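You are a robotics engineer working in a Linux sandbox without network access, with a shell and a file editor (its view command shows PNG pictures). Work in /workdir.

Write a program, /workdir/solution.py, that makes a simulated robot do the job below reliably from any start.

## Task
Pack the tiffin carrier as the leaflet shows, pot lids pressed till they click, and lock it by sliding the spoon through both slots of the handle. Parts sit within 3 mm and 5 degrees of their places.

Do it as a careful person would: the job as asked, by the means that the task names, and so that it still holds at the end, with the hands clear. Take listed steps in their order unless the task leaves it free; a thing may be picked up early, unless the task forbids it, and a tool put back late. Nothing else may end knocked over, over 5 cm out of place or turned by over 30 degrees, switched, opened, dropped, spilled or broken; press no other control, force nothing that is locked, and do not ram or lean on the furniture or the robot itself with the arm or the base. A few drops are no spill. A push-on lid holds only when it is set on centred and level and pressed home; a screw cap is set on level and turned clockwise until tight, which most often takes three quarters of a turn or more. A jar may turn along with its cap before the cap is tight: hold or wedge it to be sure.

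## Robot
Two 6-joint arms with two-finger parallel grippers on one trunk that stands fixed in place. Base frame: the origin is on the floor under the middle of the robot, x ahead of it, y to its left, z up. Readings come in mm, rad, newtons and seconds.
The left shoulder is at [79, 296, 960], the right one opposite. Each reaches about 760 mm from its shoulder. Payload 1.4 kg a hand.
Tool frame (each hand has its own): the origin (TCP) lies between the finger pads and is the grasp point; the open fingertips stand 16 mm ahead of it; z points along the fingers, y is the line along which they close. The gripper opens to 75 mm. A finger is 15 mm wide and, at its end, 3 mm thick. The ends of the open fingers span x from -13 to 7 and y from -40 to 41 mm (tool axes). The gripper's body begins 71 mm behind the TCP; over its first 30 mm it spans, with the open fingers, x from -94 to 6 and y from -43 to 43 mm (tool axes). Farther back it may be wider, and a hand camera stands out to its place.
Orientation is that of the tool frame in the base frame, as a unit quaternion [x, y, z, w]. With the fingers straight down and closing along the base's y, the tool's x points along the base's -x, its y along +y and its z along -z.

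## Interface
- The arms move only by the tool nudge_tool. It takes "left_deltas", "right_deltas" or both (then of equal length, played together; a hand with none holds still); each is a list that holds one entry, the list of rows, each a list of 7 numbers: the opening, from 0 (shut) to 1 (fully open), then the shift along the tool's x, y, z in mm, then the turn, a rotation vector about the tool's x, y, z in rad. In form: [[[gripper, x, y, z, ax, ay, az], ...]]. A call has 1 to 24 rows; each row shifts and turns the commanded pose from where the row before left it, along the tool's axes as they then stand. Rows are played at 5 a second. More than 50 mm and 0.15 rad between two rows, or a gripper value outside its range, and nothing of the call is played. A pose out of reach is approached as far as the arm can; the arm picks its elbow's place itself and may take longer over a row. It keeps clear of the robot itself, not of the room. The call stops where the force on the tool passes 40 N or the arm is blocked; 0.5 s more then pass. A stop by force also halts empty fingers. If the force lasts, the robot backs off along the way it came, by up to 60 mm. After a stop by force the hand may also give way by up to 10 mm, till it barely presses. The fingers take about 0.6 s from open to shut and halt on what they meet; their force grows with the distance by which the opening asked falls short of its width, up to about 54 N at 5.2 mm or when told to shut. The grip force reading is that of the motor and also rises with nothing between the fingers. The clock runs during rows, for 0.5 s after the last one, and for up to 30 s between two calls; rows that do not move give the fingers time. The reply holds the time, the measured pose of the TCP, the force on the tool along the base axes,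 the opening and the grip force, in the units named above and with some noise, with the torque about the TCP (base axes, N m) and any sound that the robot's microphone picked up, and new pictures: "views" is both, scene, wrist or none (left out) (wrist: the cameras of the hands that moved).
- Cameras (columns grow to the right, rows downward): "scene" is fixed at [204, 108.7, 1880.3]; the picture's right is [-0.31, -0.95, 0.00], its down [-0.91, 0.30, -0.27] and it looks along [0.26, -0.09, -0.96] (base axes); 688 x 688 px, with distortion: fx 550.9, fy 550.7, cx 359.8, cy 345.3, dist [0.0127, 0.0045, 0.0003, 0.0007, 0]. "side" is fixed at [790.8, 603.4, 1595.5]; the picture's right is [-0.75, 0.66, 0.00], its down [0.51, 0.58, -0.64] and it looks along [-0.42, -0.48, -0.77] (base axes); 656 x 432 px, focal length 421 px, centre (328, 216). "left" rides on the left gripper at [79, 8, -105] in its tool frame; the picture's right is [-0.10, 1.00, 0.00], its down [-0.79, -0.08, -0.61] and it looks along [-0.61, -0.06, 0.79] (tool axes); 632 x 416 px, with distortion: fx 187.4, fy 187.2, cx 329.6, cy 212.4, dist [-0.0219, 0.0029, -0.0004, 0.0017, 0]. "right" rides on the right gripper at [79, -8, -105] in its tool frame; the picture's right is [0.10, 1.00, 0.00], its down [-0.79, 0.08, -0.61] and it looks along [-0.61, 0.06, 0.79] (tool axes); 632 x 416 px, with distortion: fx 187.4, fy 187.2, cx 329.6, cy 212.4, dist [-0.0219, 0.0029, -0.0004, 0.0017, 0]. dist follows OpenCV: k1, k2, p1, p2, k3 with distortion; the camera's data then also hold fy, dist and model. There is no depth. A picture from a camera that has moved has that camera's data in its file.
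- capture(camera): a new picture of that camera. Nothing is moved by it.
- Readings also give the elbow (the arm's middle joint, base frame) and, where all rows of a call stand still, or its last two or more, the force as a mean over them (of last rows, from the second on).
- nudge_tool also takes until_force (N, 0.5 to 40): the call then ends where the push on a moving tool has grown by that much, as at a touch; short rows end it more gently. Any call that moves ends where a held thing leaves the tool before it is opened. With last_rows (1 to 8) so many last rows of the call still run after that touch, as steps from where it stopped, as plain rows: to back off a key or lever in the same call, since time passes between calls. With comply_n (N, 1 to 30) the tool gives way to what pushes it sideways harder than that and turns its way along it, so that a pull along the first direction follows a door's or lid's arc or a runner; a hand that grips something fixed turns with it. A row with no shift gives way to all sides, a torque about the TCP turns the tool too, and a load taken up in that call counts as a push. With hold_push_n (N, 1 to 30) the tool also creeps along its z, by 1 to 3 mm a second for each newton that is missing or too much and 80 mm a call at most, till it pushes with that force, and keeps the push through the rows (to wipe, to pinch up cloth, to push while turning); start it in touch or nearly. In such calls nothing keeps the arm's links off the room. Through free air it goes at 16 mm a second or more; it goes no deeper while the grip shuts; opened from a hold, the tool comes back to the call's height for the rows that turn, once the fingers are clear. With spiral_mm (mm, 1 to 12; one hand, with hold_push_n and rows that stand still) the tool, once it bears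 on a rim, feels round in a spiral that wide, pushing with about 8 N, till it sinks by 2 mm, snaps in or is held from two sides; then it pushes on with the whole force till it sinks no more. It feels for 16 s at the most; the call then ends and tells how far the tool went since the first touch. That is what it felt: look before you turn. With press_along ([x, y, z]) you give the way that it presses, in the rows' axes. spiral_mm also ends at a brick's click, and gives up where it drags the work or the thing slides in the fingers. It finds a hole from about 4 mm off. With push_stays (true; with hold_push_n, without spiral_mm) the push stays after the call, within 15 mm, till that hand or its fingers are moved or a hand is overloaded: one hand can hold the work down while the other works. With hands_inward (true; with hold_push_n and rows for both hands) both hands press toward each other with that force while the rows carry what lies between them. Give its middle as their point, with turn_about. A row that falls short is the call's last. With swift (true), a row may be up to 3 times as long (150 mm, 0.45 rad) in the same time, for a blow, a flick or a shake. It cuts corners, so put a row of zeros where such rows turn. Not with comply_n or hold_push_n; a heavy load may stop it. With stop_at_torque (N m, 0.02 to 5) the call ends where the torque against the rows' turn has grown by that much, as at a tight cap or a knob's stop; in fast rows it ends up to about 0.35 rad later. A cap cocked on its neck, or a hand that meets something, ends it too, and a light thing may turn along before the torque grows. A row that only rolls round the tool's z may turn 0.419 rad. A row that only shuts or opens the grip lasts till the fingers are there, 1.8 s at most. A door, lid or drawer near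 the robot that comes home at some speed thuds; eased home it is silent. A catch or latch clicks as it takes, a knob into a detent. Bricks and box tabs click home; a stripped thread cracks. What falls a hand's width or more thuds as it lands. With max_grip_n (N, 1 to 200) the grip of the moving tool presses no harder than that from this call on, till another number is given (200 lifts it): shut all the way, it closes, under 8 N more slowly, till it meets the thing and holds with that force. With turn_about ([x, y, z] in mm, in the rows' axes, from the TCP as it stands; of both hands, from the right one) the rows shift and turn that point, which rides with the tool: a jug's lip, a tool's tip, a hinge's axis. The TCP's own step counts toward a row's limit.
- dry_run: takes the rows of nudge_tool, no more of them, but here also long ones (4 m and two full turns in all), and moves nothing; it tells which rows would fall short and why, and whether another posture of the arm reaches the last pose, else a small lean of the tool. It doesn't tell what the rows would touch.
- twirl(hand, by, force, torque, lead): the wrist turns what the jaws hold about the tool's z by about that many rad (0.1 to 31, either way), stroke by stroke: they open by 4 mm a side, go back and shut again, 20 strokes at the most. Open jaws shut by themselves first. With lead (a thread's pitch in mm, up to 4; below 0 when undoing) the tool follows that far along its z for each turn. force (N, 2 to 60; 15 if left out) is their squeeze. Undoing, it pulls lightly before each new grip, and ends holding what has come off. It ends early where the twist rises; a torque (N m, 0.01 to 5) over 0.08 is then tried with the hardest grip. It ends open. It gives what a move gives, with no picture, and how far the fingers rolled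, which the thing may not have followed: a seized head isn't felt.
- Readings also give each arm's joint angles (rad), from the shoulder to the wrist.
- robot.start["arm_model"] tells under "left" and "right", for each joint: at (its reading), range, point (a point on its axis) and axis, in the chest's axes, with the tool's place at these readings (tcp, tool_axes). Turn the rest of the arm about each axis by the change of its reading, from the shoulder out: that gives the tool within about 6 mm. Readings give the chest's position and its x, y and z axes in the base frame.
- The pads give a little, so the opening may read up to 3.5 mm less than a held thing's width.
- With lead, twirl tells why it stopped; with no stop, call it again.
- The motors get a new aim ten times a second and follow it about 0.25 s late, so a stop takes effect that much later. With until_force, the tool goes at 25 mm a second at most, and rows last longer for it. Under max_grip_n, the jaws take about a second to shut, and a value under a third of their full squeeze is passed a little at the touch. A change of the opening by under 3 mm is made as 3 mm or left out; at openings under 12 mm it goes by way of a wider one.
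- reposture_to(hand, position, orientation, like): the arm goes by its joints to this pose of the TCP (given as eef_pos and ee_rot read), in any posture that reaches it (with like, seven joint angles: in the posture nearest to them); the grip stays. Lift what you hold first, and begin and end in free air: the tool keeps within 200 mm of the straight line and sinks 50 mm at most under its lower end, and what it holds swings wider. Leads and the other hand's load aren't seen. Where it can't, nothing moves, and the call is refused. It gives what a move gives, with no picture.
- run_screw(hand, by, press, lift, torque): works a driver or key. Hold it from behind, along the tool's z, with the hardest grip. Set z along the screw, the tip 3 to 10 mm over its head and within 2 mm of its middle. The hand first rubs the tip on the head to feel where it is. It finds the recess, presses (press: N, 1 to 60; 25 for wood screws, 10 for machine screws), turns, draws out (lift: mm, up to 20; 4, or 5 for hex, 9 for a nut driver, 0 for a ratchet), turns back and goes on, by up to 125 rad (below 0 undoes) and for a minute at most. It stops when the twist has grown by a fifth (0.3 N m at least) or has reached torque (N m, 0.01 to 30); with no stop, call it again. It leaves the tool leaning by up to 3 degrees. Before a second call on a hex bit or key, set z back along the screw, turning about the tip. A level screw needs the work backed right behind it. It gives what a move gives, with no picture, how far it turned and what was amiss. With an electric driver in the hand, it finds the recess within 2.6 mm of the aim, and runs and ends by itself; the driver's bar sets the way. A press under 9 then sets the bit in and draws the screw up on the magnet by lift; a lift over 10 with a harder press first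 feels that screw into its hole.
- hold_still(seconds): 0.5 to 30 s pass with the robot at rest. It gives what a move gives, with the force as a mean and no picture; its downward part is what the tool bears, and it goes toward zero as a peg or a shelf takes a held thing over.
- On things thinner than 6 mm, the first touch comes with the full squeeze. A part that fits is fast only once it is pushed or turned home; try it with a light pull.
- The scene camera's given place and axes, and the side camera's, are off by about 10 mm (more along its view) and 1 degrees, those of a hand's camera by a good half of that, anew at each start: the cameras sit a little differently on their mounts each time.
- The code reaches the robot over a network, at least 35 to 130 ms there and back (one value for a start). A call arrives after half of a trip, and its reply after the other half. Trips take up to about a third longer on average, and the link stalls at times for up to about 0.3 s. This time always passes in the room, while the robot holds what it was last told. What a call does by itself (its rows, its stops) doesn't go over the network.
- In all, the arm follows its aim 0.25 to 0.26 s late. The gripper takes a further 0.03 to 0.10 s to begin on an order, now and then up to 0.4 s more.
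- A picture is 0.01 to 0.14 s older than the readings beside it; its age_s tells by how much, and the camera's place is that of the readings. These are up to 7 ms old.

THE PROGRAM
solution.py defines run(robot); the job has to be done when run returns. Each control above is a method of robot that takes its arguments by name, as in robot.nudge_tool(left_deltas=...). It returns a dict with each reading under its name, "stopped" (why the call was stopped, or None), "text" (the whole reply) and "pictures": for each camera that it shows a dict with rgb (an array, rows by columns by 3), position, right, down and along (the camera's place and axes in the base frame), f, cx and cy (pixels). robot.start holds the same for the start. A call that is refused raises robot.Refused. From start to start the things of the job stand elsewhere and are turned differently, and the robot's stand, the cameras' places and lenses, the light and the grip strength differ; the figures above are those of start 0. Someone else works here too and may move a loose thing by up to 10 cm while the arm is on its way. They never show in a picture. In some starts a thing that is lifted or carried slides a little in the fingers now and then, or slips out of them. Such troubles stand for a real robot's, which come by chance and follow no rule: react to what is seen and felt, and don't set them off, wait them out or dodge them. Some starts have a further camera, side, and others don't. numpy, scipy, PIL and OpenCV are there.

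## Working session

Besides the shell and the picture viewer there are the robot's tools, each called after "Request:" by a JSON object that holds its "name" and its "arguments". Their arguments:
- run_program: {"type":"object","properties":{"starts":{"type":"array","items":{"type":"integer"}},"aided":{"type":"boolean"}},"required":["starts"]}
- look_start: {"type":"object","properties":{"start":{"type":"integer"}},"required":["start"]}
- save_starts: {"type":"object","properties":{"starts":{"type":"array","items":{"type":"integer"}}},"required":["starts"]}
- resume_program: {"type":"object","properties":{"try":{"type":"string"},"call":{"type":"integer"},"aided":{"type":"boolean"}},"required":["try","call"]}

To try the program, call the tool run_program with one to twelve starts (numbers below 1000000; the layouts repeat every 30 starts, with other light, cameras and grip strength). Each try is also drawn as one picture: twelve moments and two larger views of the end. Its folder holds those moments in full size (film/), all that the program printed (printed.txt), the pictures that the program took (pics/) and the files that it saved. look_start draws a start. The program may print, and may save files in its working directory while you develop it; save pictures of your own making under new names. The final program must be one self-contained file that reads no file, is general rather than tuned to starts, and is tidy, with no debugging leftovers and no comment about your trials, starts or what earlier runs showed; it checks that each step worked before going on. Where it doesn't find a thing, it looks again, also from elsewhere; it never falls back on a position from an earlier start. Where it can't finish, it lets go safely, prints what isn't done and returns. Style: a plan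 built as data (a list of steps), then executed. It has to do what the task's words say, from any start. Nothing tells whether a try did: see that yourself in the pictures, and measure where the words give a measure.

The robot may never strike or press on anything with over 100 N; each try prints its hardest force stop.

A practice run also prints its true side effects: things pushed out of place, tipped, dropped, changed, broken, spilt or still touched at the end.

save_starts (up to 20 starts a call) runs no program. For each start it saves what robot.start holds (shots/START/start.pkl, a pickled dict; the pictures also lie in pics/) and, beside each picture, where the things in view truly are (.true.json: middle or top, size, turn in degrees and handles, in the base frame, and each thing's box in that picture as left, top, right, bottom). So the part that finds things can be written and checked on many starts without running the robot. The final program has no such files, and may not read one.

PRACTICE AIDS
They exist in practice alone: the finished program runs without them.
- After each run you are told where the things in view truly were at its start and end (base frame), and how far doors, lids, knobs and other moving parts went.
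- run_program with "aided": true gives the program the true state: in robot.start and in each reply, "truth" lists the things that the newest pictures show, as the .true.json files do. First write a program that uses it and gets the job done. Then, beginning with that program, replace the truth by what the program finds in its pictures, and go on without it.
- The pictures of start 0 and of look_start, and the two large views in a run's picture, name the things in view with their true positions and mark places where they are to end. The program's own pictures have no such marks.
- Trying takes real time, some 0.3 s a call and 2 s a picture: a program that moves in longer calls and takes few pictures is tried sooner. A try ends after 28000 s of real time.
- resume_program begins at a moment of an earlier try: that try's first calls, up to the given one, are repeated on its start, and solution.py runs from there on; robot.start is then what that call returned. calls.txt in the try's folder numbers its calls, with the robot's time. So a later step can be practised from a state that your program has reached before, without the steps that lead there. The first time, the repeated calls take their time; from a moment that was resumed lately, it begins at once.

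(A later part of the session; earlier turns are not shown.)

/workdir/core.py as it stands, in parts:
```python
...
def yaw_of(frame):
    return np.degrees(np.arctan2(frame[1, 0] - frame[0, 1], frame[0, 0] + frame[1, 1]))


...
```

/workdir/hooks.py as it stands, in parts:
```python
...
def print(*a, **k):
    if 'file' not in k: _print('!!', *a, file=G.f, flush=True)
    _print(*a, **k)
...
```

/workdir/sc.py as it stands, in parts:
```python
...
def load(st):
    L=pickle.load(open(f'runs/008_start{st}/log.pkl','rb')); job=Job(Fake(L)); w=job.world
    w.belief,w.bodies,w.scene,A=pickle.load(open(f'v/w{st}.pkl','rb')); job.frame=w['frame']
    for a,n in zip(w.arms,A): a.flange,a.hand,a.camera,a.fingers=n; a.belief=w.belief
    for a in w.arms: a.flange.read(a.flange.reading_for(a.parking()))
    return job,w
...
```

```bash
cd /workdir && grep -nE 'STEP|WAY|FAILED|^!!|STOP|FRAME' runs/018_start0/log.txt | sed -n '40,200p' | grep -v "right hand out of reach" | cut -c1-200 | tail -50; grep -E '^   c[0-9]' runs/018_start0/log.txt | awk '{ for(i=1;i<=NF;i++) if($i=="F"){gsub(/[\[\]]/,"",$(i+1));gsub(/[\[\]]/,"",$(i+3)); if ($(i+1)^2+$(i+2)^2+$(i+3)^2>150) print} }' | cut -c1-200 | head -20
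```

```text
469: WAY pot left cost 3.6 drop 0 from [ 360.  -127.1  759. ] pick h-50 p25 r0 put h-8 p25 r0 grip [-4.3  0.  42.5]
493: WAY pot left cost 3.7 drop 0 from [ 360.  -127.1  759. ] pick h-50 p25 r0 put h-8 p25 r0 grip [-4.3  0.  42.5]
517:  FRAME [489.9 86.6 758.8 -0.2 0.1 -7.7] | red tin [1.8 2.0 4.3 0.5 -0.5 -0.1] T[503 79 791 y-99 t0] | pot [-109.1 -156.7 -0.4 0.2 -0.0 -32.3] T[371 -61 776 y-1 t0] | pot [-88.4 -298.4 -0.8 0.2 -0
518:FAILED 4 pot
542:STEP 5 pot lid call 194 real 731 cpu 54 {'nud': (159, 614), 'cap': (35, 63)}
543: WAY pot lid left cost 7.5 drop 0 from [430.4 -56.8 759.1] pick h-40 p35 r-0 put h-88 p35 r0 grip [-5.9  0.  21.1]
567: WAY pot lid left cost 8.1 drop 0 from [430.4 -56.8 759.1] pick h-40 p35 r-0 put h-88 p35 r0 grip [-5.9  0.  21.1]
591: WAY pot lid left cost 9.5 drop 0 from [430.4 -56.8 759.1] pick h-40 p35 r-0 put h-88 p35 r0 grip [-5.9  0.  21.1]
615: WAY pot lid left cost 8.7 drop 0 from [430.4 -56.8 759.1] pick h-40 p35 r-0 put h-88 p35 r0 grip [-5.9  0.  21.1]
639: WAY pot lid left cost 10.9 drop 0 from [430.4 -56.8 759.1] pick h-40 p35 r-0 put h-88 p35 r0 grip [-5.9  0.  21.1]
663:  FRAME [489.9 86.6 758.8 -0.2 0.1 -7.7] | red tin [1.8 2.0 4.3 0.5 -0.5 -0.1] T[503 79 791 y-99 t0] | pot [-109.1 -156.7 -0.4 0.2 -0.0 -32.3] T[371 -61 776 y-1 t0] | pot [-88.4 -298.4 -0.8 0.2 -0
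664:FAILED 5 pot lid
688:STEP 6 pot lid call 200 real 746 cpu 56 {'nud': (165, 627), 'cap': (35, 63)}
689: WAY pot lid right cost 7.0 drop 0 from [ 431.4 -126.5  759.1] pick h10 p45 r0 put h62 p45 r-0 grip [-7.2  0.  20.3]
780:!! pot lid: the pot lid does not go in
805: WAY pot lid right cost 8.1 drop 0 from [ 439.7 -124.8  759. ] pick h10 p35 r-0 put h72 p35 r0 grip [-5.9  0.  21.1]
844:!! pot lid: the pot lid is not where it was
869: WAY pot lid right cost 8.9 drop 0 from [ 440.7 -125.2  759. ] pick h20 p45 r0 put h62 p45 r-0 grip [-7.2  0.  20.3]
958:!! pot lid: the pot lid does not go in
984: WAY pot lid right cost 10.7 drop 0 from [ 448.8 -121.3  759. ] pick h10 p45 r0 put h62 p45 r0 grip [-7.2  0.  20.3]
1075:!! pot lid: the pot lid does not go in
1101: WAY pot lid right cost 10.8 drop 0 from [ 455.1 -118.8  759. ] pick h10 p45 r-0 put h62 p45 r0 grip [-7.2  0.  20.3]
1196:!! pot lid: the pot lid does not go in
1197:  FRAME [488.7 88.2 759.1 -0.1 0.2 -8.2] | pot [-105.8 -158.8 -0.9 0.0 -0.2 -31.8] T[371 -61 776 y-1 t0] | pot [-84.3 -300.5 -1.2 0.1 -0.3 8.2] T[370 -205 776 y-90 t0] | pot [-95.9 -232.6 -1.0 0.
1198:FAILED 6 pot lid
1222:STEP 7 pot lid call 601 real 1964 cpu 90 {'nud': (521, 1738), 'cap': (80, 131)}
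1223: WAY pot lid left cost 3.3 drop 0 from [ 456.4 -117.5  759. ] pick h-50 p30 r0 put h2 p30 r0 grip [-5.3  0.  21.4]
1318:!! pot lid: the pot lid does not go in
1340: WAY pot lid left cost 4.7 drop 0 from [ 466.1 -113.1  759. ] pick h-40 p30 r0 put h-8 p30 r0 grip [-5.3  0.  21.4]
1432:!! pot lid: the pot lid does not go in
1454: WAY pot lid left cost 4.5 drop 0 from [ 466.5 -113.3  759. ] pick h-40 p30 r0 put h0 p30 r0 grip [-5.3  0.  21.4]
1541:!! pot lid: the pot lid does not go in
1566: WAY pot lid left cost 5.1 drop 0 from [ 468.4 -113.3  759. ] pick h-40 p30 r0 put h-1 p30 r-0 grip [-5.3  0.  21.4]
1654:!! pot lid: the pot lid does not go in
1676: WAY pot lid left cost 11.3 drop 0 from [ 469.8 -114.   759. ] pick h-40 p30 r0 put h-1 p30 r0 grip [-5.3  0.  21.4]
1767:!! pot lid: the pot lid does not go in
1768:  FRAME [487.7 88.2 759.1 0.2 0.3 -7.3] | pot [-87.8 -298.9 0.3 -0.0 -0.5 7.3] T[370 -205 776 y-90 t0] | pot [-98.3 -230.9 0.0 -0.3 -0.3 67.3] T[369 -136 776 y-90 t0] | pot lid [-38.3 -151.1 0.1 
1769:FAILED 7 pot lid
1786:STEP 8 carrier lid call 1027 real 3052 cpu 125 {'nud': (898, 2724), 'cap': (129, 197)}
1787: WAY carrier lid left cost 5.6 drop 0 from [538.4 322.  779.7] pick h2 p49 r21 put h10 p45 r0 grip [-4.   0.  27.3]
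1817:  FRAME [487.9 89.5 759.3 0.1 0.3 -8.4] | pot [-93.8 -234.1 -0.4 -0.2 -0.4 68.4] T[369 -136 776 y-90 t0] | pot lid [-35.3 -153.1 -0.3 -0.6 -0.4 8.4]  | pot lid [-13.0 -291.2 0.2 -0.3 -0.8 8.4]  |
1818:STEP 9 green tin call 1050 real 3117 cpu 128 {'nud': (917, 2781), 'cap': (133, 203)}
1819: WAY green tin left cost 1.1 drop 0 from [562.7 454.9 758.9] pick h-59 p40 r0 put h-71 p40 r-0 grip [56.1 30.8 52.8]
1879:!! green tin: the frame is not where it was
1924:!! green tin: the frame is nowhere to be seen
1950:!! green tin: the frame is nowhere to be seen
1976:!! green tin: the frame is nowhere to be seen
2002:!! green tin: the frame is nowhere to be seen
2003:  FRAME [409.3 566.9 759.0 0.0 0.0 49.0] | pot [-556.8 -419.5 0.0 -0.1 -0.1 11.0] T[369 -136 776 y-90 t0] | pot lid [-457.1 -425.2 -0.1 -0.5 0.2 -49.0]  | pot lid [-561.4 -518.4 0.1 -0.5 -0.4 -49
2004:FAILED 9 green tin
```

View /workdir/runs/018_start0/film.png

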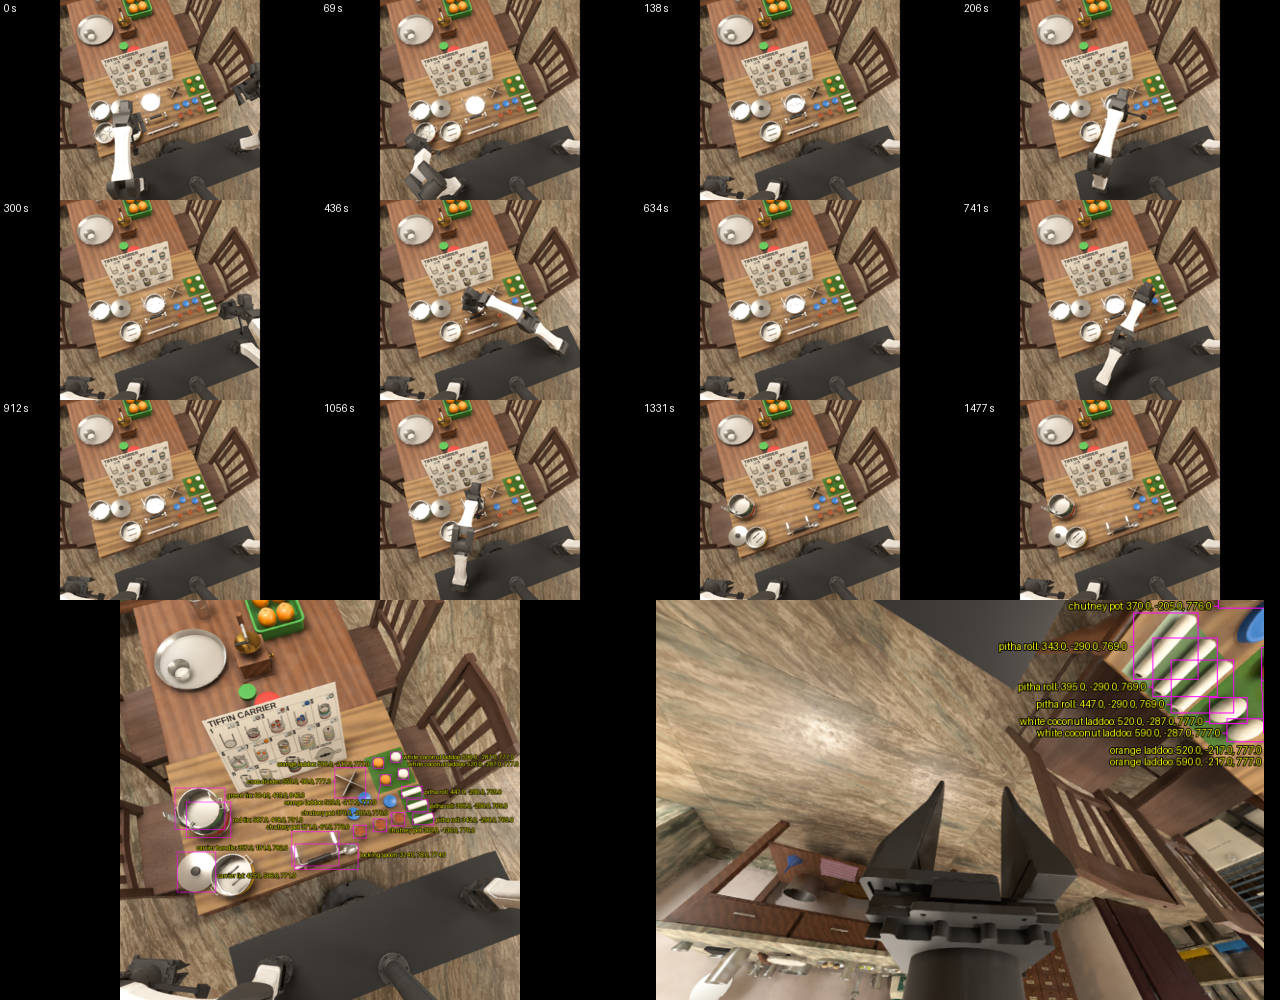

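```bash
cd /workdir && sed -n '1819,1912p' runs/018_start0/log.txt | cut -c1-260
```

```text
 WAY green tin left cost 1.1 drop 0 from [562.7 454.9 758.9] pick h-59 p40 r0 put h-71 p40 r-0 grip [56.1 30.8 52.8]
   c1051 l9 t1214.1 r5.4 [505.4 422.5 866.9] lag [-0.8 1.8 -1.3] F [-1 -1 -1] g39.9/0    
   c1052 l1 t1215.2 r2.5 [506.3 422.8 867.4] lag [-1.7 1.5 -1.8] F [-2 -0 0] g22.9/0    {'max_grip_n': 200}
  LOOK 157 c1053 l hand[0.7 1.0 -1.1 -0.1 -0.3 -0.2] fg0.56  | green tin 1186 s0.44 c-1.0 d[-0.8 -0.9 0.0 0.0 -0.2 0.2]
   c1054 l2 t1216.8 r2.4 [506.2 424.2 840.3] lag [-0.5 1.2 -1.8] F [3 2 -0] g22.9/0    
   c1055 l3 t1218.1 r2.0 [507.2 424.5 811.1] lag [0.1 0.5 -1.1] F [-1 -0 1] g22.9/0    
   c1056 l1 t1218.9 r1.3 [508.8 424.6 811.0] lag [-0.9 -0.0 -0.6] F [-2 -1 -0] g22.9/0    
   c1057 l1 t1219.7 r1.2 [507.6 424.0 810.0] lag [-0.2 -0.1 0.7] F [3 2 -1] g22.9/0    
   creep -> [0.5 -0.3 1.6] [-0.0 0.1 0.0] 
   c1058 l2 t1221.0 r2.3 [508.2 423.1 810.1] lag [-0.8 0.8 0.6] F [0 0 -0] g3.6/54    {'max_grip_n': 200.0}
   c1059 l4 t1222.4 r3.0 [507.5 420.6 864.9] lag [0.4 2.3 0.5] F [1 0 -3] g3.6/54 T[580 441 841 y-92 t1]   
   creep -> [0.7 2.6 0.2] [-0.5 -0.1 0.6] 
   c1060 l15 t1226.3 r7.6 [348.6 87.6 985.4] lag [0.2 -0.1 2.1] F [-3 1 -2] g3.6/54 T[421 97 962 y-105 t1]   
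  LOOK 158 c1061 l hand[0.1 -0.0 -0.1 0.1 -0.1 -0.0] fg0.37  | green tin 1005 s0.45 c-1.0 d[-1.1 3.7 0.9 0.2 -0.1 0.0] | frame 259 s0.61 c-1.0 d[-0.0 -0.3 0.0 0.0 -0.0 -2.1]
   c1062 l1 t1227.8 r2.9 [349.8 94.9 985.1] lag [-1.3 1.1 2.1] F [-2 1 -3] g3.6/54 T[423 102 962 y-106 t0]   
   creep -> [-1.6 -0.0 0.8] [0.2 -0.2 0.3] 
   c1063 l3 t1229.0 r2.4 [387.0 87.2 984.9] lag [0.1 -0.4 2.3] F [-3 1 -4] g3.6/54 T[460 93 962 y-107 t0]   
   c1064 l3 t1230.2 r2.6 [425.0 76.6 985.4] lag [0.9 0.2 2.2] F [-3 2 -2] g3.6/54 T[498 82 963 y-107 t0]   
   creep -> [1.1 0.1 0.1] [0.2 0.0 0.1] 
  LOOK 159 c1065 l hand[0.1 -0.3 -0.1 0.1 -0.1 0.0] fg0.41  | green tin 989 s0.46 c-1.0 d[0.2 0.1 0.1 0.1 -0.0 -0.3] | frame 333 s0.30 c-1.0 d[-0.1 0.8 0.0 -0.1 -0.0 1.8]
   c1066 l2 t1232.1 r3.7 [435.1 73.9 970.0] lag [-7.9 1.6 -4.7] F [0 -0 7] g3.8/54 T[511 79 956 y-106 t6]   
   c1067 l1 t1232.9 r2.0 [434.1 73.0 968.2] lag [-12.7 3.6 -7.6] F [0 -0 7] g4.0/55 T[511 79 955 y-107 t6]   
   c1068 l2 t1233.9 r2.4 [438.4 72.6 970.9] lag [-3.7 0.6 -0.6] F [-5 2 2] g3.8/54 T[513 79 955 y-106 t5]   
   creep -> [-11.7 2.7 -7.6] [1.8 1.4 -3.3] SHORT
   c1069 l2 t1234.9 r2.9 [425.1 76.6 984.7] lag [0.2 0.2 2.9] F [-2 0 -2] g3.6/54 T[498 82 963 y-106 t1]   
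   creep -> [-0.4 0.1 0.7] [-0.1 0.0 -0.1] 
  LOOK 160 c1070 l hand[0.2 0.2 -0.1 0.0 -0.0 -0.0] fg0.41  | green tin 952 s0.46 c-1.0 d[0.7 -0.8 0.3 -0.8 -0.4 -0.0] | frame 321 s0.35 c-1.0 d[0.4 -0.1 0.0 -0.0 0.0 -0.1]
   c1071 l1 t1236.6 r2.9 [426.5 75.5 984.3] lag [1.4 1.4 3.5] F [2 -0 -0] g3.6/54 T[500 83 962 y-105 t0]   
   c1072 l1 t1237.4 r1.7 [427.0 76.5 984.2] lag [1.7 1.3 4.2] F [-1 -1 -2] g3.6/54 T[500 83 962 y-105 t0]   
   c1073 l1 t1238.2 r1.8 [427.2 76.2 985.0] lag [2.0 1.7 4.0] F [-1 -0 -2] g3.6/54 T[500 83 962 y-105 t0]   
   creep -> [0.5 0.5 0.1] [-0.2 0.1 0.1] 
   c1074 l2 t1239.2 r2.5 [436.7 73.8 972.9] lag [-7.3 4.4 -6.0] F [0 -1 6] g3.8/54 T[511 79 957 y-105 t5]   
   c1075 l1 t1240.1 r2.2 [435.5 74.2 968.7] lag [-12.5 6.1 -8.7] F [-2 0 6] g4.0/54 T[511 79 955 y-106 t6]   
   c1076 l1 t1240.9 r2.2 [434.7 74.8 967.1] lag [-17.3 7.3 -11.0] F [-3 -1 7] g4.0/54 T[511 79 955 y-107 t7]   
   c1077 l1 t1241.7 r2.0 [433.4 74.7 964.8] lag [-21.0 8.8 -11.5] F [1 -2 8] g4.3/54 T[510 79 954 y-107 t8]   
   c1078 l3 t1242.9 r3.1 [437.9 73.2 969.9] lag [-2.7 3.1 -1.2] F [-3 -1 3] g3.9/53 T[513 80 955 y-105 t5]   
   creep -> [-10.4 3.5 -6.8] [1.9 1.3 -2.6] 
  LOOK 161 c1079 l hand[-0.4 -0.0 -0.3 -0.0 -0.2 0.1] fg0.39  | green tin 930 s0.46 c-1.0 d[-0.8 -1.7 2.1 -2.2 0.7 0.1] | frame 313 s0.35 c-1.0 d[-0.1 0.3 0.0 -0.1 0.0 0.2]
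   c1080 l4 t1245.2 r5.5 [438.7 73.5 926.4] lag [-4.5 2.3 0.1] F [-2 1 -2] g3.8/54 T[513 80 908 y-105 t3]   
   c1081 l4 t1246.6 r3.9 [431.9 73.9 882.1] lag [-7.8 3.4 -5.9] F [-2 0 8] g3.8/54 T[507 82 863 y-104 t2]   
   c1082 l1 t1247.7 r2.9 [433.3 74.7 883.8] lag [0.4 0.8 2.3] F [4 -1 0] g3.8/54 T[507 82 863 y-104 t2]   
   creep -> [-6.5 0.6 -8.7] [1.6 1.1 -1.6] SHORT
   c1083 l4 t1249.1 r3.9 [435.4 75.3 925.3] lag [2.0 0.1 5.8] F [-2 1 -3] g3.8/54 T[509 82 904 y-104 t2]   
   c1084 l4 t1250.5 r3.8 [436.0 73.8 968.4] lag [3.9 -0.1 7.2] F [-1 1 -3] g3.8/54 T[510 82 948 y-105 t2]   
   creep -> [1.9 -0.7 1.9] [-0.4 -0.6 1.0] 
  LOOK 162 c1085 l hand[0.7 0.5 0.0 0.1 0.1 -0.0] fg0.38  | green tin 922 s0.44 c-1.0 d[1.0 0.4 -2.2 1.3 -1.2 -0.0] | frame 441 s0.06 c-1.0 d[-5.8 1.5 -0.0 0.0 -0.0 0.2]
  LOOK 163 c1085 l hand[0.3 0.2 -0.1 0.0 -0.0 -0.1] fg0.38  | green tin 898 s0.46 c-1.0 d[0.0 0.0 0.0 0.0 -0.0 -0.0] | frame 366 s0.22 c-1.0 d[-0.4 0.8 0.1 -0.0 -0.1 5.9]
   c1086 l2 t1252.8 r5.5 [430.7 72.1 967.4] lag [-4.9 1.1 2.4] F [4 0 0] g3.8/54 T[504 87 949 y-98 t3]   
   c1087 l1 t1253.6 r2.5 [426.6 74.0 965.0] lag [-6.5 0.2 1.9] F [1 0 -1] g3.8/54 T[499 90 946 y-97 t2]   
   c1088 l1 t1254.4 r2.0 [425.4 73.1 965.9] lag [-8.1 0.6 -0.3] F [3 -1 0] g3.8/54 T[498 89 946 y-98 t1]   
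   c1089 l1 t1255.2 r2.3 [424.5 72.8 965.1] lag [-9.2 1.0 -1.4] F [1 1 -1] g3.8/54 T[497 89 945 y-98 t1]   
   creep -> [-1.9 0.5 -1.9] [0.3 0.2 -0.4] 
   c1090 l4 t1256.6 r4.6 [421.0 72.2 919.9] lag [-6.2 1.4 -0.4] F [2 0 0] g3.8/54 T[493 88 899 y-98 t0]   
   c1091 l4 t1258.1 r4.9 [420.4 72.8 875.8] lag [-4.9 1.5 -1.0] F [1 -1 -0] g3.8/54 T[492 88 854 y-98 t0]   
   c1092 l1 t1258.9 r2.1 [420.4 73.4 873.9] lag [-3.5 1.2 0.4] F [-0 0 -1] g3.8/54 T[492 88 852 y-98 t0]   
   c1093 l1 t1259.7 r3.1 [420.5 73.5 873.5] lag [-2.2 0.8 1.8] F [3 -1 -1] g3.8/54 T[492 88 851 y-98 t0]   
   c1094 l1 t1260.5 r2.3 [420.2 73.1 874.2] lag [-0.6 0.9 2.3] F [2 -0 -1] g3.8/54 T[492 89 852 y-98 t0]   
   creep -> [2.2 -0.1 1.1] [-0.3 -0.1 0.3] 
  LOOK 164 c1095 l hand[0.7 1.2 0.5 -0.1 -0.0 -0.1] fg0.48  | red tin 274 s0.06 c-1.0 d[0.0 0.0 -0.0 -0.0 -0.0 0.0] | green tin 985 s0.40 c-1.0 d[-0.2 -0.1 -0.2 -0.1 -0.0 0.0] | frame 131 s0.06 c-1.0 d[-0.0 0.1 0.1 -0.0 0.0 0.0]
  LOOK 165 c1095 l hand[0.1 0.1 -0.0 0.0 -0.0 -0.0] fg0.48  | red tin 295 s0.05 c-1.0 d[0.0 0.0 -0.0 -0.0 0.0 0.0] | green tin 921 s0.38 c-1.0 d[-0.0 -0.0 0.0 -0.0 0.0 -0.0] | frame 230 s0.11 c-1.0 d[-1.5 -1.2 0.0 0.0 -0.0 -0.0]
!! green tin: the frame is not where it was
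   c1096 l4 t1263.3 r7.2 [422.1 76.4 914.8] lag [5.7 -2.3 9.5] F [-1 0 -3] g3.8/54 T[492 88 892 y-101 t2]   
   c1097 l4 t1264.8 r3.6 [432.5 76.0 966.2] lag [8.9 -4.2 11.5] F [-5 1 -8] g3.8/54 T[504 83 945 y-105 t1]   
   c1098 l2 t1265.8 r2.7 [422.5 80.4 960.6] lag [8.6 -3.6 7.9] F [-0 -1 -5] g3.8/53 T[494 89 936 y-105 t4]   
   creep -> [15.4 -7.3 9.8] [-3.1 -3.6 3.3] SHORT
   c1099 l2 t1266.8 r2.4 [415.4 80.8 977.7] lag [8.0 -3.2 10.0] F [5 -0 -5] g3.8/54 T[487 90 951 y-105 t5]   
   c1100 l1 t1267.6 r1.8 [422.7 77.8 983.8] lag [7.2 -3.2 9.1] F [-2 -0 -6] g3.8/54 T[494 85 959 y-106 t3]   
   creep -> [2.0 -1.2 1.6] [-0.7 -0.9 0.9] 
   c1101 l3 t1268.8 r3.2 [384.4 86.0 982.0] lag [8.5 -2.5 11.1] F [3 -1 -5] g3.8/54 T[457 95 956 y-106 t4]   
   c1102 l3 t1270.2 r2.8 [348.9 95.2 985.1] lag [8.8 -2.8 10.2] F [4 -2 -4] g3.8/54 T[422 105 961 y-105 t2]   
   creep -> [0.9 -0.2 -0.0] [0.1 0.0 0.3] 
   c1103 l16 t1274.0 r12.5 [527.2 405.6 890.7] lag [-11.0 17.9 -17.2] F [-4 -6 8] g4.5/54 T[606 419 885 y-95 t12]   
   c1104 l1 t1274.9 r2.4 [527.7 404.7 888.5] lag [-5.1 11.8 -14.8] F [-3 -0 11] g4.5/54 T[606 419 884 y-95 t13]   
   c1105 l1 t1275.7 r2.6 [528.4 404.3 890.8] lag [-2.1 8.0 -5.4] F [-2 -1 2] g4.3/54 T[606 419 884 y-95 t13]   
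   creep -> [-21.1 21.6 -81.8] [3.1 9.8 -7.6] SHORT
   c1106 l1 t1277.1 r3.6 [528.6 403.5 891.6] lag [-2.3 8.8 -6.2] F [-1 -1 0] g17.2/0    {'max_grip_n': 200}
   c1107 l3 t1278.3 r2.3 [524.8 407.7 918.3] lag [-1.4 1.2 -0.2] F [0 -0 -0] g17.2/0    
   c1108 l1 t1279.1 r2.5 [524.2 404.2 919.4] lag [-0.7 0.4 0.8] F [1 2 -0] g17.2/0    
   creep -> [0.7 -2.7 1.8] [0.7 -1.0 -0.1] 
   c1109 l18 t1283.5 r8.4 [140.0 502.2 1010.7] lag [0.7 3.1 -1.5] F [1 1 0] g17.2/0    
 locate ['green tin', 'frame'] 1
  LOOK 166 c1110 scene  | carrier lid 227 s0.05 c0.1 d[-0.0 -0.0 -0.0 0.0 0.0 -0.0] | red tin 955 s0.07 c-1.0 d[-0.0 -0.0 0.0 0.0 -0.0 0.0] | green tin 736 s0.24 c-1.0 d[-0.5 2.1 0.0 -0.0 0.0 0.2] | yellow tin 763 s0.03 c-1.0 d[-0.0 -0.0 -0.0 -0.0 0.0 0.0] | f
   c1111 l6 t1287.9 r6.2 [332.7 425.1 1009.6] lag [-0.5 2.8 -1.2] F [-3 -1 -2] g17.2/0    
  LOOK 167 c1112 l hand[-0.1 -0.2 -0.1 0.2 0.0 -0.0] fg0.36  | carrier lid 236 s0.06 c0.3 d[-0.0 -0.0 0.0 -0.0 0.0 0.0] | red tin 851 s0.06 c-1.0 d[0.0 -0.0 -0.0 -0.0 -0.0 -0.0] | green tin 294 s0.11 c-1.0 d[-0.0 0.0 -0.0 -0.0 -0.0 0.0] | yellow tin 1257 s0.02
   c1113 l6 t1290.4 r4.5 [141.1 501.8 1011.9] lag [0.0 4.8 -3.9] F [0 2 1] g17.2/0    
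 locate ['green tin', 'frame'] 2
  LOOK 168 c1113 scene  | carrier lid 223 s0.06 c0.1 d[-0.0 -0.0 -0.0 0.0 0.0 -0.0] | red tin 956 s0.05 c-1.0 d[0.0 0.0 0.0 0.0 0.0 0.0] | green tin 736 s0.25 c-1.0 d[-1.3 2.1 0.0 -0.0 0.0 0.1] | yellow tin 763 s0.03 c-1.0 d[-0.0 -0.0 0.0 -0.0 0.0 0.0] | frame
   c1114 l9 t1296.3 r9.9 [512.9 427.3 1008.7] lag [0.1 1.0 -2.1] F [-5 -1 -1] g17.2/0    
  LOOK 169 c1115 l hand[-0.1 -0.1 -0.4 0.2 -0.1 -0.0] fg0.40  | red tin 437 s0.03 c-1.0 d[-0.0 -0.0 -0.0 0.0 -0.0 -0.0] | green tin 904 s0.08 c-1.0 d[-0.0 -0.0 0.0 0.0 0.0 -0.0] | frame 578 s0.20 c-1.0 d[-0.2 0.1 0.0 -0.0 0.0 -0.0]
   c1116 l9 t1299.3 r5.3 [143.0 502.8 1007.8] lag [-1.4 3.7 -1.3] F [1 2 0] g17.2/0    
 locate ['green tin', 'frame'] 3
  LOOK 170 c1116 scene  | carrier lid 223 s0.06 c0.1 d[-0.0 -0.0 -0.0 0.0 0.0 0.0] | red tin 929 s0.04 c-1.0 d[-0.0 -0.0 0.0 0.0 -0.0 0.0] | green tin 722 s0.24 c-1.0 d[-1.8 1.7 0.0 -0.0 -0.0 -0.1] | yellow tin 763 s0.03 c-1.0 d[-0.0 -0.0 0.0 -0.0 0.0 0.0] | f
   c1117 l8 t1306.4 r10.2 [444.9 405.3 1007.4] lag [0.1 3.7 -0.0] F [2 1 1] g17.2/0    
  LOOK 171 c1118 l hand[0.0 -0.1 -0.2 0.2 0.0 -0.0] fg0.44  | carrier lid 261 s0.03 c0.1 d[-0.0 -0.0 -0.0 -0.0 0.0 0.0] | red tin 1299 s0.05 c-1.0 d[-0.0 -0.0 -0.0 -0.0 -0.0 -0.0] | green tin 612 s0.10 c-1.0 d[0.0 0.0 -0.0 0.0 0.0 0.0] | yellow tin 277 s0.02 c
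```

```bash
cd /workdir && export OMP_NUM_THREADS=1 && cat off.py ov2.py && python3 - <<'E'
from off import *
import pickle
for n in (157,158,159,160):
    cam,bs,a=pickle.load(open(f'runs/018_start0/P{n:03d}.pkl','rb'))
    tr=pickle.load(open(f'runs/018_start0/L{n:03d}.pkl','rb'))[2]
    for name,T,seen,sup in bs:
        if name in('frame','red tin','green tin'):
            t=[t for t in tr or () if t['name']==name]
            print(n,name,T[:3,3].round(1),round(yaw_of(T),1),round(seen),round(sup,2),t and (t[0]['centre'],t[0]['yaw']))
E
RAW=1 python3 ov2.py 1.0 2 018_start0:157 018_start0:159
```

```text
# offline access to the dumps: from off import *
import sys,types,glob,io
core=types.ModuleType('core'); sys.modules['core']=core
exec(open('/workdir/core.py').read()+open('/workdir/hooks.py').read().replace("\nwrap(","\n0 and wrap("),core.__dict__)
from core import *
def grid(ims,cols):
    h=max(i.shape[0] for i in ims);w=max(i.shape[1] for i in ims); M=np.zeros((h*-(-len(ims)//cols),w*cols,3),np.uint8)
    for k,i in enumerate(ims): M[k//cols*h:k//cols*h+i.shape[0],k%cols*w:k%cols*w+i.shape[1]]=i
    return M
def save(im,n='v/m0.png'): cv2.imwrite(n,im[...,::-1])
def rdir(run): return sorted(glob.glob(f'/workdir/runs/{run}*'))[0]
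def look(run,n,after=True):
    "world, arm, picture (with rgb), truth of look n"
    d=rdir(run); z,data,truth=pickle.load(open(f'{d}/L{n:03d}.pkl','rb')); w,arm=pickle.loads(zlib.decompress(z))
    p=Picture(data); p.rgb=np.asarray(data['rgb'])[...,:3]; p.pose=(arm.camera if arm else w.scene).pose; p.block_out(arm.hulls() if arm else [])
    if after:
        C,B,A=pickle.load(open(f'{d}/P{n:03d}.pkl','rb'))
        if arm: arm.hand.local=inverse(arm.flange.pose)@A[0]; arm.camera.local=inverse(A[0])@C; arm.fingers.shape=gripper_shape(arm.gap,arm.sign)
        p.pose=C
        for b,(_,T,b.seen,b.support) in zip(w.bodies,B): b.parent=None; b.local=T
    return w,arm,p,truth
def overlay(w,arm,p,s=2,box=None,dots=True,label=''):
    x0,y0,x1,y1=box or (0,0,p.width,p.height)
    im=cv2.resize(np.ascontiguousarray(p.rgb[y0:y1,x0:x1]),None,fx=s,fy=s,interpolation=cv2.INTER_CUBIC)
    if dots:
        class C: pose=p.pose
        S=Sighting(w.belief,p,C,w.bodies,arm and arm.fingers); S.pick_edges()
        for b,(P,_) in S.edges.items():
            for u in (p.project(carry(b.pose,P))-[x0,y0]+.5)*s-.5: cv2.circle(im,(int(u[0]*16),int(u[1]*16)),10 if s<3 else 14,(0,255,0),-1,cv2.LINE_AA,4)
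    if arm: im=np.ascontiguousarray(im[::-1,::-1])
    cv2.putText(im,str(label),(3,14),0,.5,(255,255,0)); return im
def state(run,k): return pickle.loads(zlib.decompress(open(f'{rdir(run)}/S{k:02d}.bin','rb').read()))[0]
def ortho(p,T,O,U,V,ru,rv,s=4,label=''):
    u,vv=np.meshgrid(np.arange(ru[0],ru[1],1/s),np.arange(rv[1],rv[0],-1/s))
    P=carry(T,(np.array(O,float)+u[...,None]*U+vv[...,None]*V).reshape(-1,3)).reshape(u.shape+(3,))
    im=cv2.remap(p.rgb,p.project(P).astype(np.float32),None,cv2.INTER_CUBIC); st=10
    for a in range(-(-ru[0]//st)*st,ru[1],st):
        x=int(round((a-ru[0])*s))
        if a%20==0 or s>4: cv2.putText(im,str(a),(x+2,10),0,.33,(0,255,255))
        for b in range(-(-rv[0]//st)*st,rv[1],st):
            y=int(round((rv[1]-b)*s)); im[max(y-1,0):y+1,max(x-1,0):x+1]=(0,255,0)
    for b in range(-(-rv[0]//st)*st,rv[1],st): cv2.putText(im,str(b),(0,int((rv[1]-b)*s)-2),0,.33,(0,255,255))
    cv2.putText(im,str(label),(25,25),0,.4,(255,255,0)); return im
def square(b): return min(b.pose@HALF_TURNS,key=lambda f:abs(yaw_of(f)))
# ov2.py scale cols run:look[:body[:half]] ... crops around a body (default whole picture), with and without dots
from off import *
s=float(sys.argv[1]); ims=[]
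for a in sys.argv[3:]:
    a=a.split(':'); w,arm,p,_=look(a[0],int(a[1])); box=None
    if len(a)>2:
        B=[b for b in w.bodies if b.name==a[2].replace('_',' ')]; b=min(B,key=lambda b:np.linalg.norm(b.pose[:3,3]-(arm.pose[:3,3] if arm else 0)))
        h=int(a[3]) if len(a)>3 else 60; c=p.project(carry(b.pose,b.shape.outline(np.array([0,0,900.]))[0])).mean(0); x=int(np.clip(c[0],h,p.width-h)); y=int(np.clip(c[1],h,p.height-h)); box=(x-h,y-h,x+h,y+h)
    for d in ([False,True] if os.environ.get('RAW') else [True]): ims.append(overlay(w,arm,p,s,box,d,':'.join(a[:2])))
save(grid(ims,int(sys.argv[2])))
!! 157 red tin [486.8  90.6 763. ] -11.0 424 0.29 ([499.0, 81.0, 791.0], -99.0)
157 red tin [486.8  90.6 763. ] -11.0 424 0.29 ([499.0, 81.0, 791.0], -99.0)
!! 157 green tin [563.5 455.8 758.9] -178.8 1186 0.44 ([580.0, 446.0, 787.0], -90.0)
157 green tin [563.5 455.8 758.9] -178.8 1186 0.44 ([580.0, 446.0, 787.0], -90.0)
!! 157 frame [487.8  89.6 759.2] -8.5 528 0.31 []
157 frame [487.8  89.6 759.2] -8.5 528 0.31 []
!! 158 red tin [486.9  90.6 763. ] -13.2 481 0.37 ([499.0, 81.0, 791.0], -99.0)
158 red tin [486.9  90.6 763. ] -13.2 481 0.37 ([499.0, 81.0, 791.0], -99.0)
!! 158 green tin [409.1 104.2 934.3] 169.2 1005 0.45 ([421.0, 97.0, 962.0], -105.0)
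158 green tin [409.1 104.2 934.3] 169.2 1005 0.45 ([421.0, 97.0, 962.0], -105.0)
!! 158 frame [487.7  89.3 759.2] -10.6 259 0.61 []
158 frame [487.7  89.3 759.2] -10.6 259 0.61 []
!! 159 red tin [486.9  91.3 763. ] -11.5 531 0.4 ([499.0, 82.0, 791.0], -99.0)
159 red tin [486.9  91.3 763. ] -11.5 531 0.4 ([499.0, 82.0, 791.0], -99.0)
!! 159 green tin [486.1  90.6 935. ] 166.6 989 0.46 ([498.0, 82.0, 963.0], -107.0)
159 green tin [486.1  90.6 935. ] 166.6 989 0.46 ([498.0, 82.0, 963.0], -107.0)
!! 159 frame [487.7  90.  759.2] -8.8 333 0.3 []
159 frame [487.7  90.  759.2] -8.8 333 0.3 []
!! 160 red tin [487.2  91.  763. ] -11.7 536 0.42 ([499.0, 82.0, 791.0], -99.0)
160 red tin [487.2  91.  763. ] -11.7 536 0.42 ([499.0, 82.0, 791.0], -99.0)
!! 160 green tin [486.2  91.5 934.5] 166.5 952 0.46 ([498.0, 82.0, 963.0], -106.0)
160 green tin [486.2  91.5 934.5] 166.5 952 0.46 ([498.0, 82.0, 963.0], -106.0)
!! 160 frame [488.1  89.8 759.3] -8.8 321 0.35 []
160 frame [488.1  89.8 759.3] -8.8 321 0.35 []
```

```bash
cd /workdir && awk '/^STEP 11/,/^STEP 15/' runs/018_start2/log.txt | grep -nE 'STEP|WAY|MISFIT|!!|FRAME' | cut -c1-250 | head -40
```

```text
1:STEP 11 orange laddoo call 93 real 322 cpu 25 {'nud': (72, 255), 'cap': (21, 41)}
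2: WAY orange laddoo right cost 15.6 drop 20 from [ 529. -343.  759.] pick h20 p40 r-10 put h69 p41 r-10 grip [-6.6  1.8 27.7]
24:!! orange laddoo: the orange laddoo is not where it was
40: WAY orange laddoo right cost 15.9 drop 24 from [ 530.4 -343.5  759. ] pick h-10 p40 r-10 put h68 p41 r-10 grip [-6.6  1.8 27.7]
53:!! orange laddoo: the orange laddoo is not where it was
69: WAY orange laddoo right cost 16.7 drop 24 from [ 533.  -345.2  759. ] pick h10 p40 r-10 put h68 p41 r-10 grip [-6.6  1.8 27.7]
86:!! orange laddoo: the orange laddoo is not where it was
102: WAY orange laddoo right cost 16.3 drop 24 from [ 459.8 -343.4  758.9] pick h20 p40 r-10 put h68 p41 r-10 grip [-6.6  1.8 27.7]
116:!! orange laddoo: the orange laddoo is not where it was
132: WAY orange laddoo right cost 16.1 drop 16 from [ 532.7 -348.2  758.9] pick h-50 p50 r0 put h38 p51 r0 grip [-8.2  0.  26.6]
161:  MISFIT orange laddoo [3.0 0.0] [1.4 2.5 1.2 0.1 -0.0 39.9]
162:!! orange laddoo: the orange laddoo is 3.0 mm and 0.0 degrees off its place
163:  FRAME [474.3 -27.1 759.1 -0.1 0.1 -0.9] | red tin [0.3 1.0 3.6 -0.1 -0.4 -0.8] T[484 -48 791 y-92 t0] | green tin [1.0 2.1 54.3 -1.0 -1.1 179.4] T[485 -48 842 y-92 t1] | divider [2.3 0.9 58.3 0.5 -0.8 -1.2] T[486 -49 836 y88 t1]
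166:STEP 12 orange laddoo call 210 real 789 cpu 42 {'nud': (166, 662), 'cap': (44, 84)}
167: WAY orange laddoo right cost 16.4 drop 24 from [ 463.2 -343.1  759. ] pick h60 p0 r-10 put h118 p0 r-11 grip [ 1.5  2.1 29.5]
183:!! orange laddoo: the orange laddoo is not where it was
199: WAY orange laddoo right cost 16.7 drop 24 from [ 463.7 -342.3  759. ] pick h60 p0 r-10 put h118 p0 r-11 grip [ 1.5  2.1 29.5]
213:!! orange laddoo: the orange laddoo is not where it was
229: WAY orange laddoo right cost 17.7 drop 24 from [ 464.6 -341.7  759. ] pick h-10 p10 r0 put h88 p11 r-1 grip [-0.6  0.  29.8]
250:!! orange laddoo: the orange laddoo is not where it was
271: WAY orange laddoo right cost 18.5 drop 24 from [ 464.6 -342.6  759. ] pick h60 p0 r-10 put h118 p0 r-11 grip [ 1.5  2.1 29.5]
292:!! orange laddoo: the orange laddoo is not where it was
310: WAY orange laddoo right cost 17.7 drop 24 from [ 465.  -342.1  759. ] pick h60 p0 r-10 put h118 p0 r-11 grip [ 1.5  2.1 29.5]
324:!! orange laddoo: the orange laddoo is not where it was
325:  FRAME [475.3 -27.1 759.1 -0.1 -0.1 -0.9] | red tin [-0.1 1.8 3.9 0.1 -0.2 -1.0] T[484 -48 791 y-92 t0] | green tin [-0.2 2.7 54.7 -0.5 -1.3 179.3] T[485 -48 842 y-92 t1] | divider [1.0 1.8 58.7 0.7 -0.5 -0.8] T[486 -49 836 y88 t1] | orange ladd
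337:STEP 13 white laddoo call 332 real 1275 cpu 62 {'nud': (268, 1093), 'cap': (64, 116)}
338: WAY white laddoo right cost 16.9 drop 24 from [ 459.7 -413.1  759.2] pick h0 p30 r-0 put h-2 p30 r1 grip [-4.7  0.  28.8]
352:!! white laddoo: the white laddoo is not where it was
373: WAY white laddoo right cost 17.3 drop 24 from [ 529.4 -413.   759. ] pick h-50 p50 r-0 put h-2 p50 r1 grip [-8.2  0.  26.6]
398:  MISFIT white laddoo [3.8 0.0] [3.7 0.8 0.5 0.3 0.1 0.1]
399:!! white laddoo: the white laddoo is 3.8 mm and 0.0 degrees off its place
400: WAY white laddoo right cost 41.0 drop 24 from [513.4 -24.9 817.5] pick h78 p31 r-0 put h-2 p30 r1 grip [-4.7  0.  28.8]
407:!! white laddoo: the fingers came down on the white laddoo
436:!! white laddoo: the white laddoo is nowhere to be seen
462:!! white laddoo: the white laddoo is nowhere to be seen
463:  FRAME [474.6 -27.2 759.3 -0.1 0.1 -0.8] | green tin [0.1 2.1 54.5 -0.6 -1.2 179.3] T[485 -49 842 y-90 t1] | divider [1.4 1.5 58.4 0.9 -0.4 -0.5] T[486 -50 836 y90 t1] | orange laddoo [1.7 39.2 59.3 0.7 -0.7 39.3] T[486 -12 836 y90 t1] | orange 
465:STEP 14 white laddoo call 414 real 1660 cpu 87 {'nud': (328, 1416), 'cap': (86, 152)}
466: WAY white laddoo right cost 20.7 drop 24 from [359.  33. 759.] pick h110 p20 r-10 put h-12 p20 r-9 grip [-2.7  2.  29.3]
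471:!! white laddoo: the white laddoo is not where it was
498:!! white laddoo: the white laddoo is nowhere to be seen
```

```bash
cd /workdir && awk '/^STEP 11/,/^STEP 15/' runs/018_start2/log.txt | sed -n '132,161p;373,398p' | cut -c1-230
```

```text
 WAY orange laddoo right cost 16.1 drop 16 from [ 532.7 -348.2  758.9] pick h-50 p50 r0 put h38 p51 r0 grip [-8.2  0.  26.6]
   c189 r11 t291.4 r6.9 [527.7 -343.8 839.1] lag [-0.4 1.2 0.2] F [-3 0 -0] g42.0/0    
   c190 r1 t292.4 r1.9 [527.5 -344.9 838.4] lag [-0.2 2.3 1.0] F [-0 -0 0] g49.1/0    {'max_grip_n': 200}
  LOOK 44 c191 r hand[0.2 -0.9 0.5 0.1 -0.0 0.1] fg0.43  | orange laddoo 144 s0.43 c0.4 d[-0.9 -0.1 -0.1 -0.0 0.0 0.0]
   c192 r1 t293.8 r2.4 [526.8 -342.3 839.2] lag [-0.3 1.3 0.9] F [-0 -0 -0] g49.1/0    
   creep -> [-0.0 1.1 1.3] [-0.2 -0.3 0.1] 
  LOOK 45 c193 r hand[0.0 -0.2 -0.1 0.0 0.0 -0.0] fg0.42  | leaflet 141 s0.09 c-1.0 d[-0.0 -0.0 0.0 0.0 -0.0 0.0] | orange laddoo 144 s0.45 c0.4 d[-0.4 0.7 -0.0 -0.0 -0.0 0.0]
   c194 r2 t295.2 r2.3 [527.3 -340.4 814.9] lag [-0.7 -0.1 -2.2] F [2 0 0] g49.1/0    
   c195 r3 t296.5 r2.5 [528.0 -338.5 784.8] lag [-1.6 -1.7 -0.7] F [-1 -1 1] g49.1/0    
   c196 r1 t297.3 r1.7 [527.6 -340.6 784.8] lag [-2.0 -0.9 -0.4] F [1 -0 -0] g49.1/0    
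   creep -> [-0.6 0.2 0.6] [-0.0 0.0 -0.2] 
   c197 r2 t299.2 r5.1 [527.3 -340.5 784.5] lag [-1.7 -1.0 -0.1] F [0 0 -0] g36.5/3    {'max_grip_n': 3}
   c198 r4 t300.6 r4.5 [526.0 -341.7 837.3] lag [-0.3 0.4 1.8] F [0 0 -2] g36.5/4 T[543 -373 829 y0 t0]   
   creep -> [1.3 1.3 2.2] [-0.2 -0.1 0.2] 
   c199 r21 t305.6 r13.3 [469.4 3.6 909.5] lag [-1.9 0.7 -0.9] F [-3 -2 0] g36.5/3 T[488 -14 903 y88 t1]   
  LOOK 46 c200 r hand[-0.1 -0.8 0.1 0.1 -0.1 -0.0] fg0.56  | leaflet 139 s0.16 c-1.0 d[0.0 -0.0 -0.0 -0.0 0.0 -0.0] | frame 694 s0.39 c-1.0 d[0.1 1.0 -0.0 -0.1 0.0 0.1] | orange laddoo 93 s0.52 c0.2 d[-0.1 0.1 0.5 -0.0 0.0 0.0]
   c201 r1 t307.1 r3.7 [469.3 4.1 907.7] lag [-1.5 1.2 -1.0] F [-1 -1 -0] g36.5/3 T[487 -13 901 y88 t1]   
   creep -> [-0.3 1.0 -0.9] [0.1 -0.4 -0.1] 
   c202 r3 t308.5 r4.1 [469.7 6.5 876.9] lag [-1.9 -0.1 -1.0] F [-1 -1 2] g36.5/3 T[488 -11 871 y88 t1]   
   c203 r1 t309.3 r2.3 [468.8 6.1 876.3] lag [-1.2 -0.5 -0.4] F [1 0 -1] g36.5/3 T[487 -12 870 y88 t1]   
   creep -> [0.5 -0.7 0.5] [0.0 -0.0 -0.0] 
  LOOK 47 c204 r hand[0.5 -0.3 -0.2 0.0 0.0 -0.0] fg0.54  | frame 565 s0.47 c-1.0 d[-0.3 -0.2 -0.0 0.0 -0.0 -0.3] | orange laddoo 93 s0.39 c0.4 d[-0.2 -0.1 0.0 0.0 0.0 -0.0]
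   c205 r2 t311.4 r6.1 [468.7 6.8 858.5] lag [-0.4 -1.3 -1.2] F [2 -0 -1] g36.5/3 T[487 -10 852 y88 t1]   
   c206 r1 t312.3 r2.4 [469.2 6.0 858.2] lag [-0.2 -1.3 -1.5] F [-3 -1 -1] g36.5/3 T[487 -10 852 y88 t1]   
   creep -> [0.5 -0.2 -0.4] [0.0 0.0 -0.1] 
   c207 r1 t313.1 r3.1 [469.6 5.7 858.6] lag [-0.6 -1.0 -1.9] F [-1 -1 0] g41.6/0    {'max_grip_n': 200}
   c208 r3 t314.4 r4.2 [470.2 5.5 887.5] lag [-0.9 -1.1 -0.2] F [-1 0 -1] g41.6/0    
   creep -> [-0.5 0.0 1.1] [0.1 -0.1 -0.0] 
  LOOK 48 c209 r hand[0.3 0.5 -0.2 -0.1 0.1 -0.1] fg0.60  | frame 612 s0.44 c-1.0 d[0.2 -0.8 -0.0 0.0 0.0 -0.3] | orange laddoo 57 s0.55 c0.7 d[3.1 0.5 0.7 -0.0 0.0 -0.0]
  MISFIT orange laddoo [3.0 0.0] [1.4 2.5 1.2 0.1 -0.0 39.9]
 WAY white laddoo right cost 17.3 drop 24 from [ 529.4 -413.   759. ] pick h-50 p50 r-0 put h-2 p50 r1 grip [-8.2  0.  26.6]
   c359 r10 t567.6 r6.8 [520.4 -410.7 840.9] lag [2.9 -0.3 -3.7] F [-3 2 1] g42.2/0    
   c360 r1 t568.7 r2.3 [520.9 -410.8 840.9] lag [2.4 -0.3 -3.7] F [0 0 -0] g49.3/0    {'max_grip_n': 200}
  LOOK 79 c361 r hand[0.2 0.1 0.1 -0.0 0.0 0.0] fg0.35  | white laddoo 144 s0.48 c0.9 d[-0.3 -0.7 0.0 -0.0 0.0 -0.0]
   c362 r1 t570.0 r1.7 [524.4 -409.1 840.6] lag [0.1 -0.3 -3.6] F [-2 0 1] g49.3/0    
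   creep -> [-0.9 2.2 0.0] [0.1 0.0 0.2] 
  LOOK 80 c363 r hand[0.0 -0.0 0.0 0.0 0.0 0.0] fg0.36  | white laddoo 138 s0.16 c0.4 d[0.0 0.0 -0.0 0.0 0.0 0.0] | white laddoo 144 s0.49 c0.8 d[-1.1 1.7 0.0 -0.0 -0.0 -0.0]
   c364 r2 t571.5 r2.3 [525.4 -405.9 813.4] lag [-0.8 -2.2 -3.7] F [-0 -0 2] g49.3/0    
   c365 r3 t572.7 r2.2 [524.6 -404.8 784.6] lag [-1.0 -2.0 -2.7] F [-1 -0 2] g49.3/0    
   creep -> [-0.5 -0.2 1.0] [0.0 0.0 -0.2] 
   c366 r2 t574.6 r3.6 [524.4 -405.0 784.5] lag [-0.8 -1.8 -2.6] F [-0 -0 -0] g37.0/4    {'max_grip_n': 3}
   c367 r4 t576.0 r3.1 [523.3 -405.3 839.8] lag [0.2 -1.7 -3.2] F [-0 0 -2] g37.0/3 T[539 -437 832 y0 t0]   
   creep -> [1.1 0.2 -0.3] [-0.1 -0.4 0.2] 
   c368 r18 t580.5 r10.4 [502.2 -27.3 906.3] lag [-1.4 -0.6 -2.0] F [-2 -1 -1] g37.0/3 T[521 -51 900 y48 t1]   
  LOOK 81 c369 r hand[-0.2 -0.2 -0.5 0.1 -0.0 0.0] fg0.62  | frame 794 s0.39 c-1.0 d[0.2 -0.0 0.0 -0.0 0.0 -0.1] | white laddoo 93 s0.47 c0.9 d[-0.3 -0.3 -0.4 0.0 -0.0 -0.0]
   c370 r3 t582.3 r3.2 [501.9 -26.0 876.2] lag [-0.9 -0.8 -1.3] F [0 -1 0] g37.0/3 T[521 -49 869 y48 t1]   
   creep -> [-0.2 0.3 1.5] [0.1 0.1 -0.1] 
  LOOK 82 c371 r hand[0.0 0.0 -0.1 -0.1 0.0 -0.0] fg0.60  | frame 543 s0.37 c-1.0 d[0.1 -0.3 -0.0 -0.0 0.0 -0.1] | white laddoo 93 s0.26 c0.9 d[-0.3 -0.1 0.2 -0.0 -0.0 0.0]
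  LOOK 83 c371 r hand[0.0 -0.0 -0.0 -0.0 0.0 -0.0] fg0.60  | frame 543 s0.37 c-1.0 d[-0.1 -0.1 -0.0 0.0 0.0 0.0] | white laddoo 93 s0.28 c0.9 d[-0.9 -0.2 0.3 -0.0 -0.0 0.0]
   c372 r1 t584.3 r3.0 [502.9 -25.9 866.1] lag [-0.7 -0.6 -1.6] F [-2 -1 0] g37.0/3 T[521 -49 859 y48 t1]   
   creep -> [0.2 0.4 0.1] [0.3 -0.1 -0.2] 
   c373 r1 t585.3 r1.8 [503.0 -25.0 866.1] lag [-0.8 -1.5 -1.6] F [-1 -1 1] g42.0/0    {'max_grip_n': 200}
   c374 r3 t586.7 r2.2 [503.2 -24.5 894.6] lag [-0.9 -1.6 -0.2] F [0 0 -1] g42.0/0    
   creep -> [-0.2 -0.9 1.4] [-0.0 -0.1 0.0] 
  LOOK 84 c375 r hand[0.7 -0.3 0.4 0.1 0.0 -0.0] fg0.65  | frame 666 s0.42 c-1.0 d[-0.2 0.4 0.1 0.0 0.0 -0.0] | white laddoo 54 s0.67 c1.0 d[4.0 1.3 0.6 0.0 0.0 0.0]
  MISFIT white laddoo [3.8 0.0] [3.7 0.8 0.5 0.3 0.1 0.1]
```

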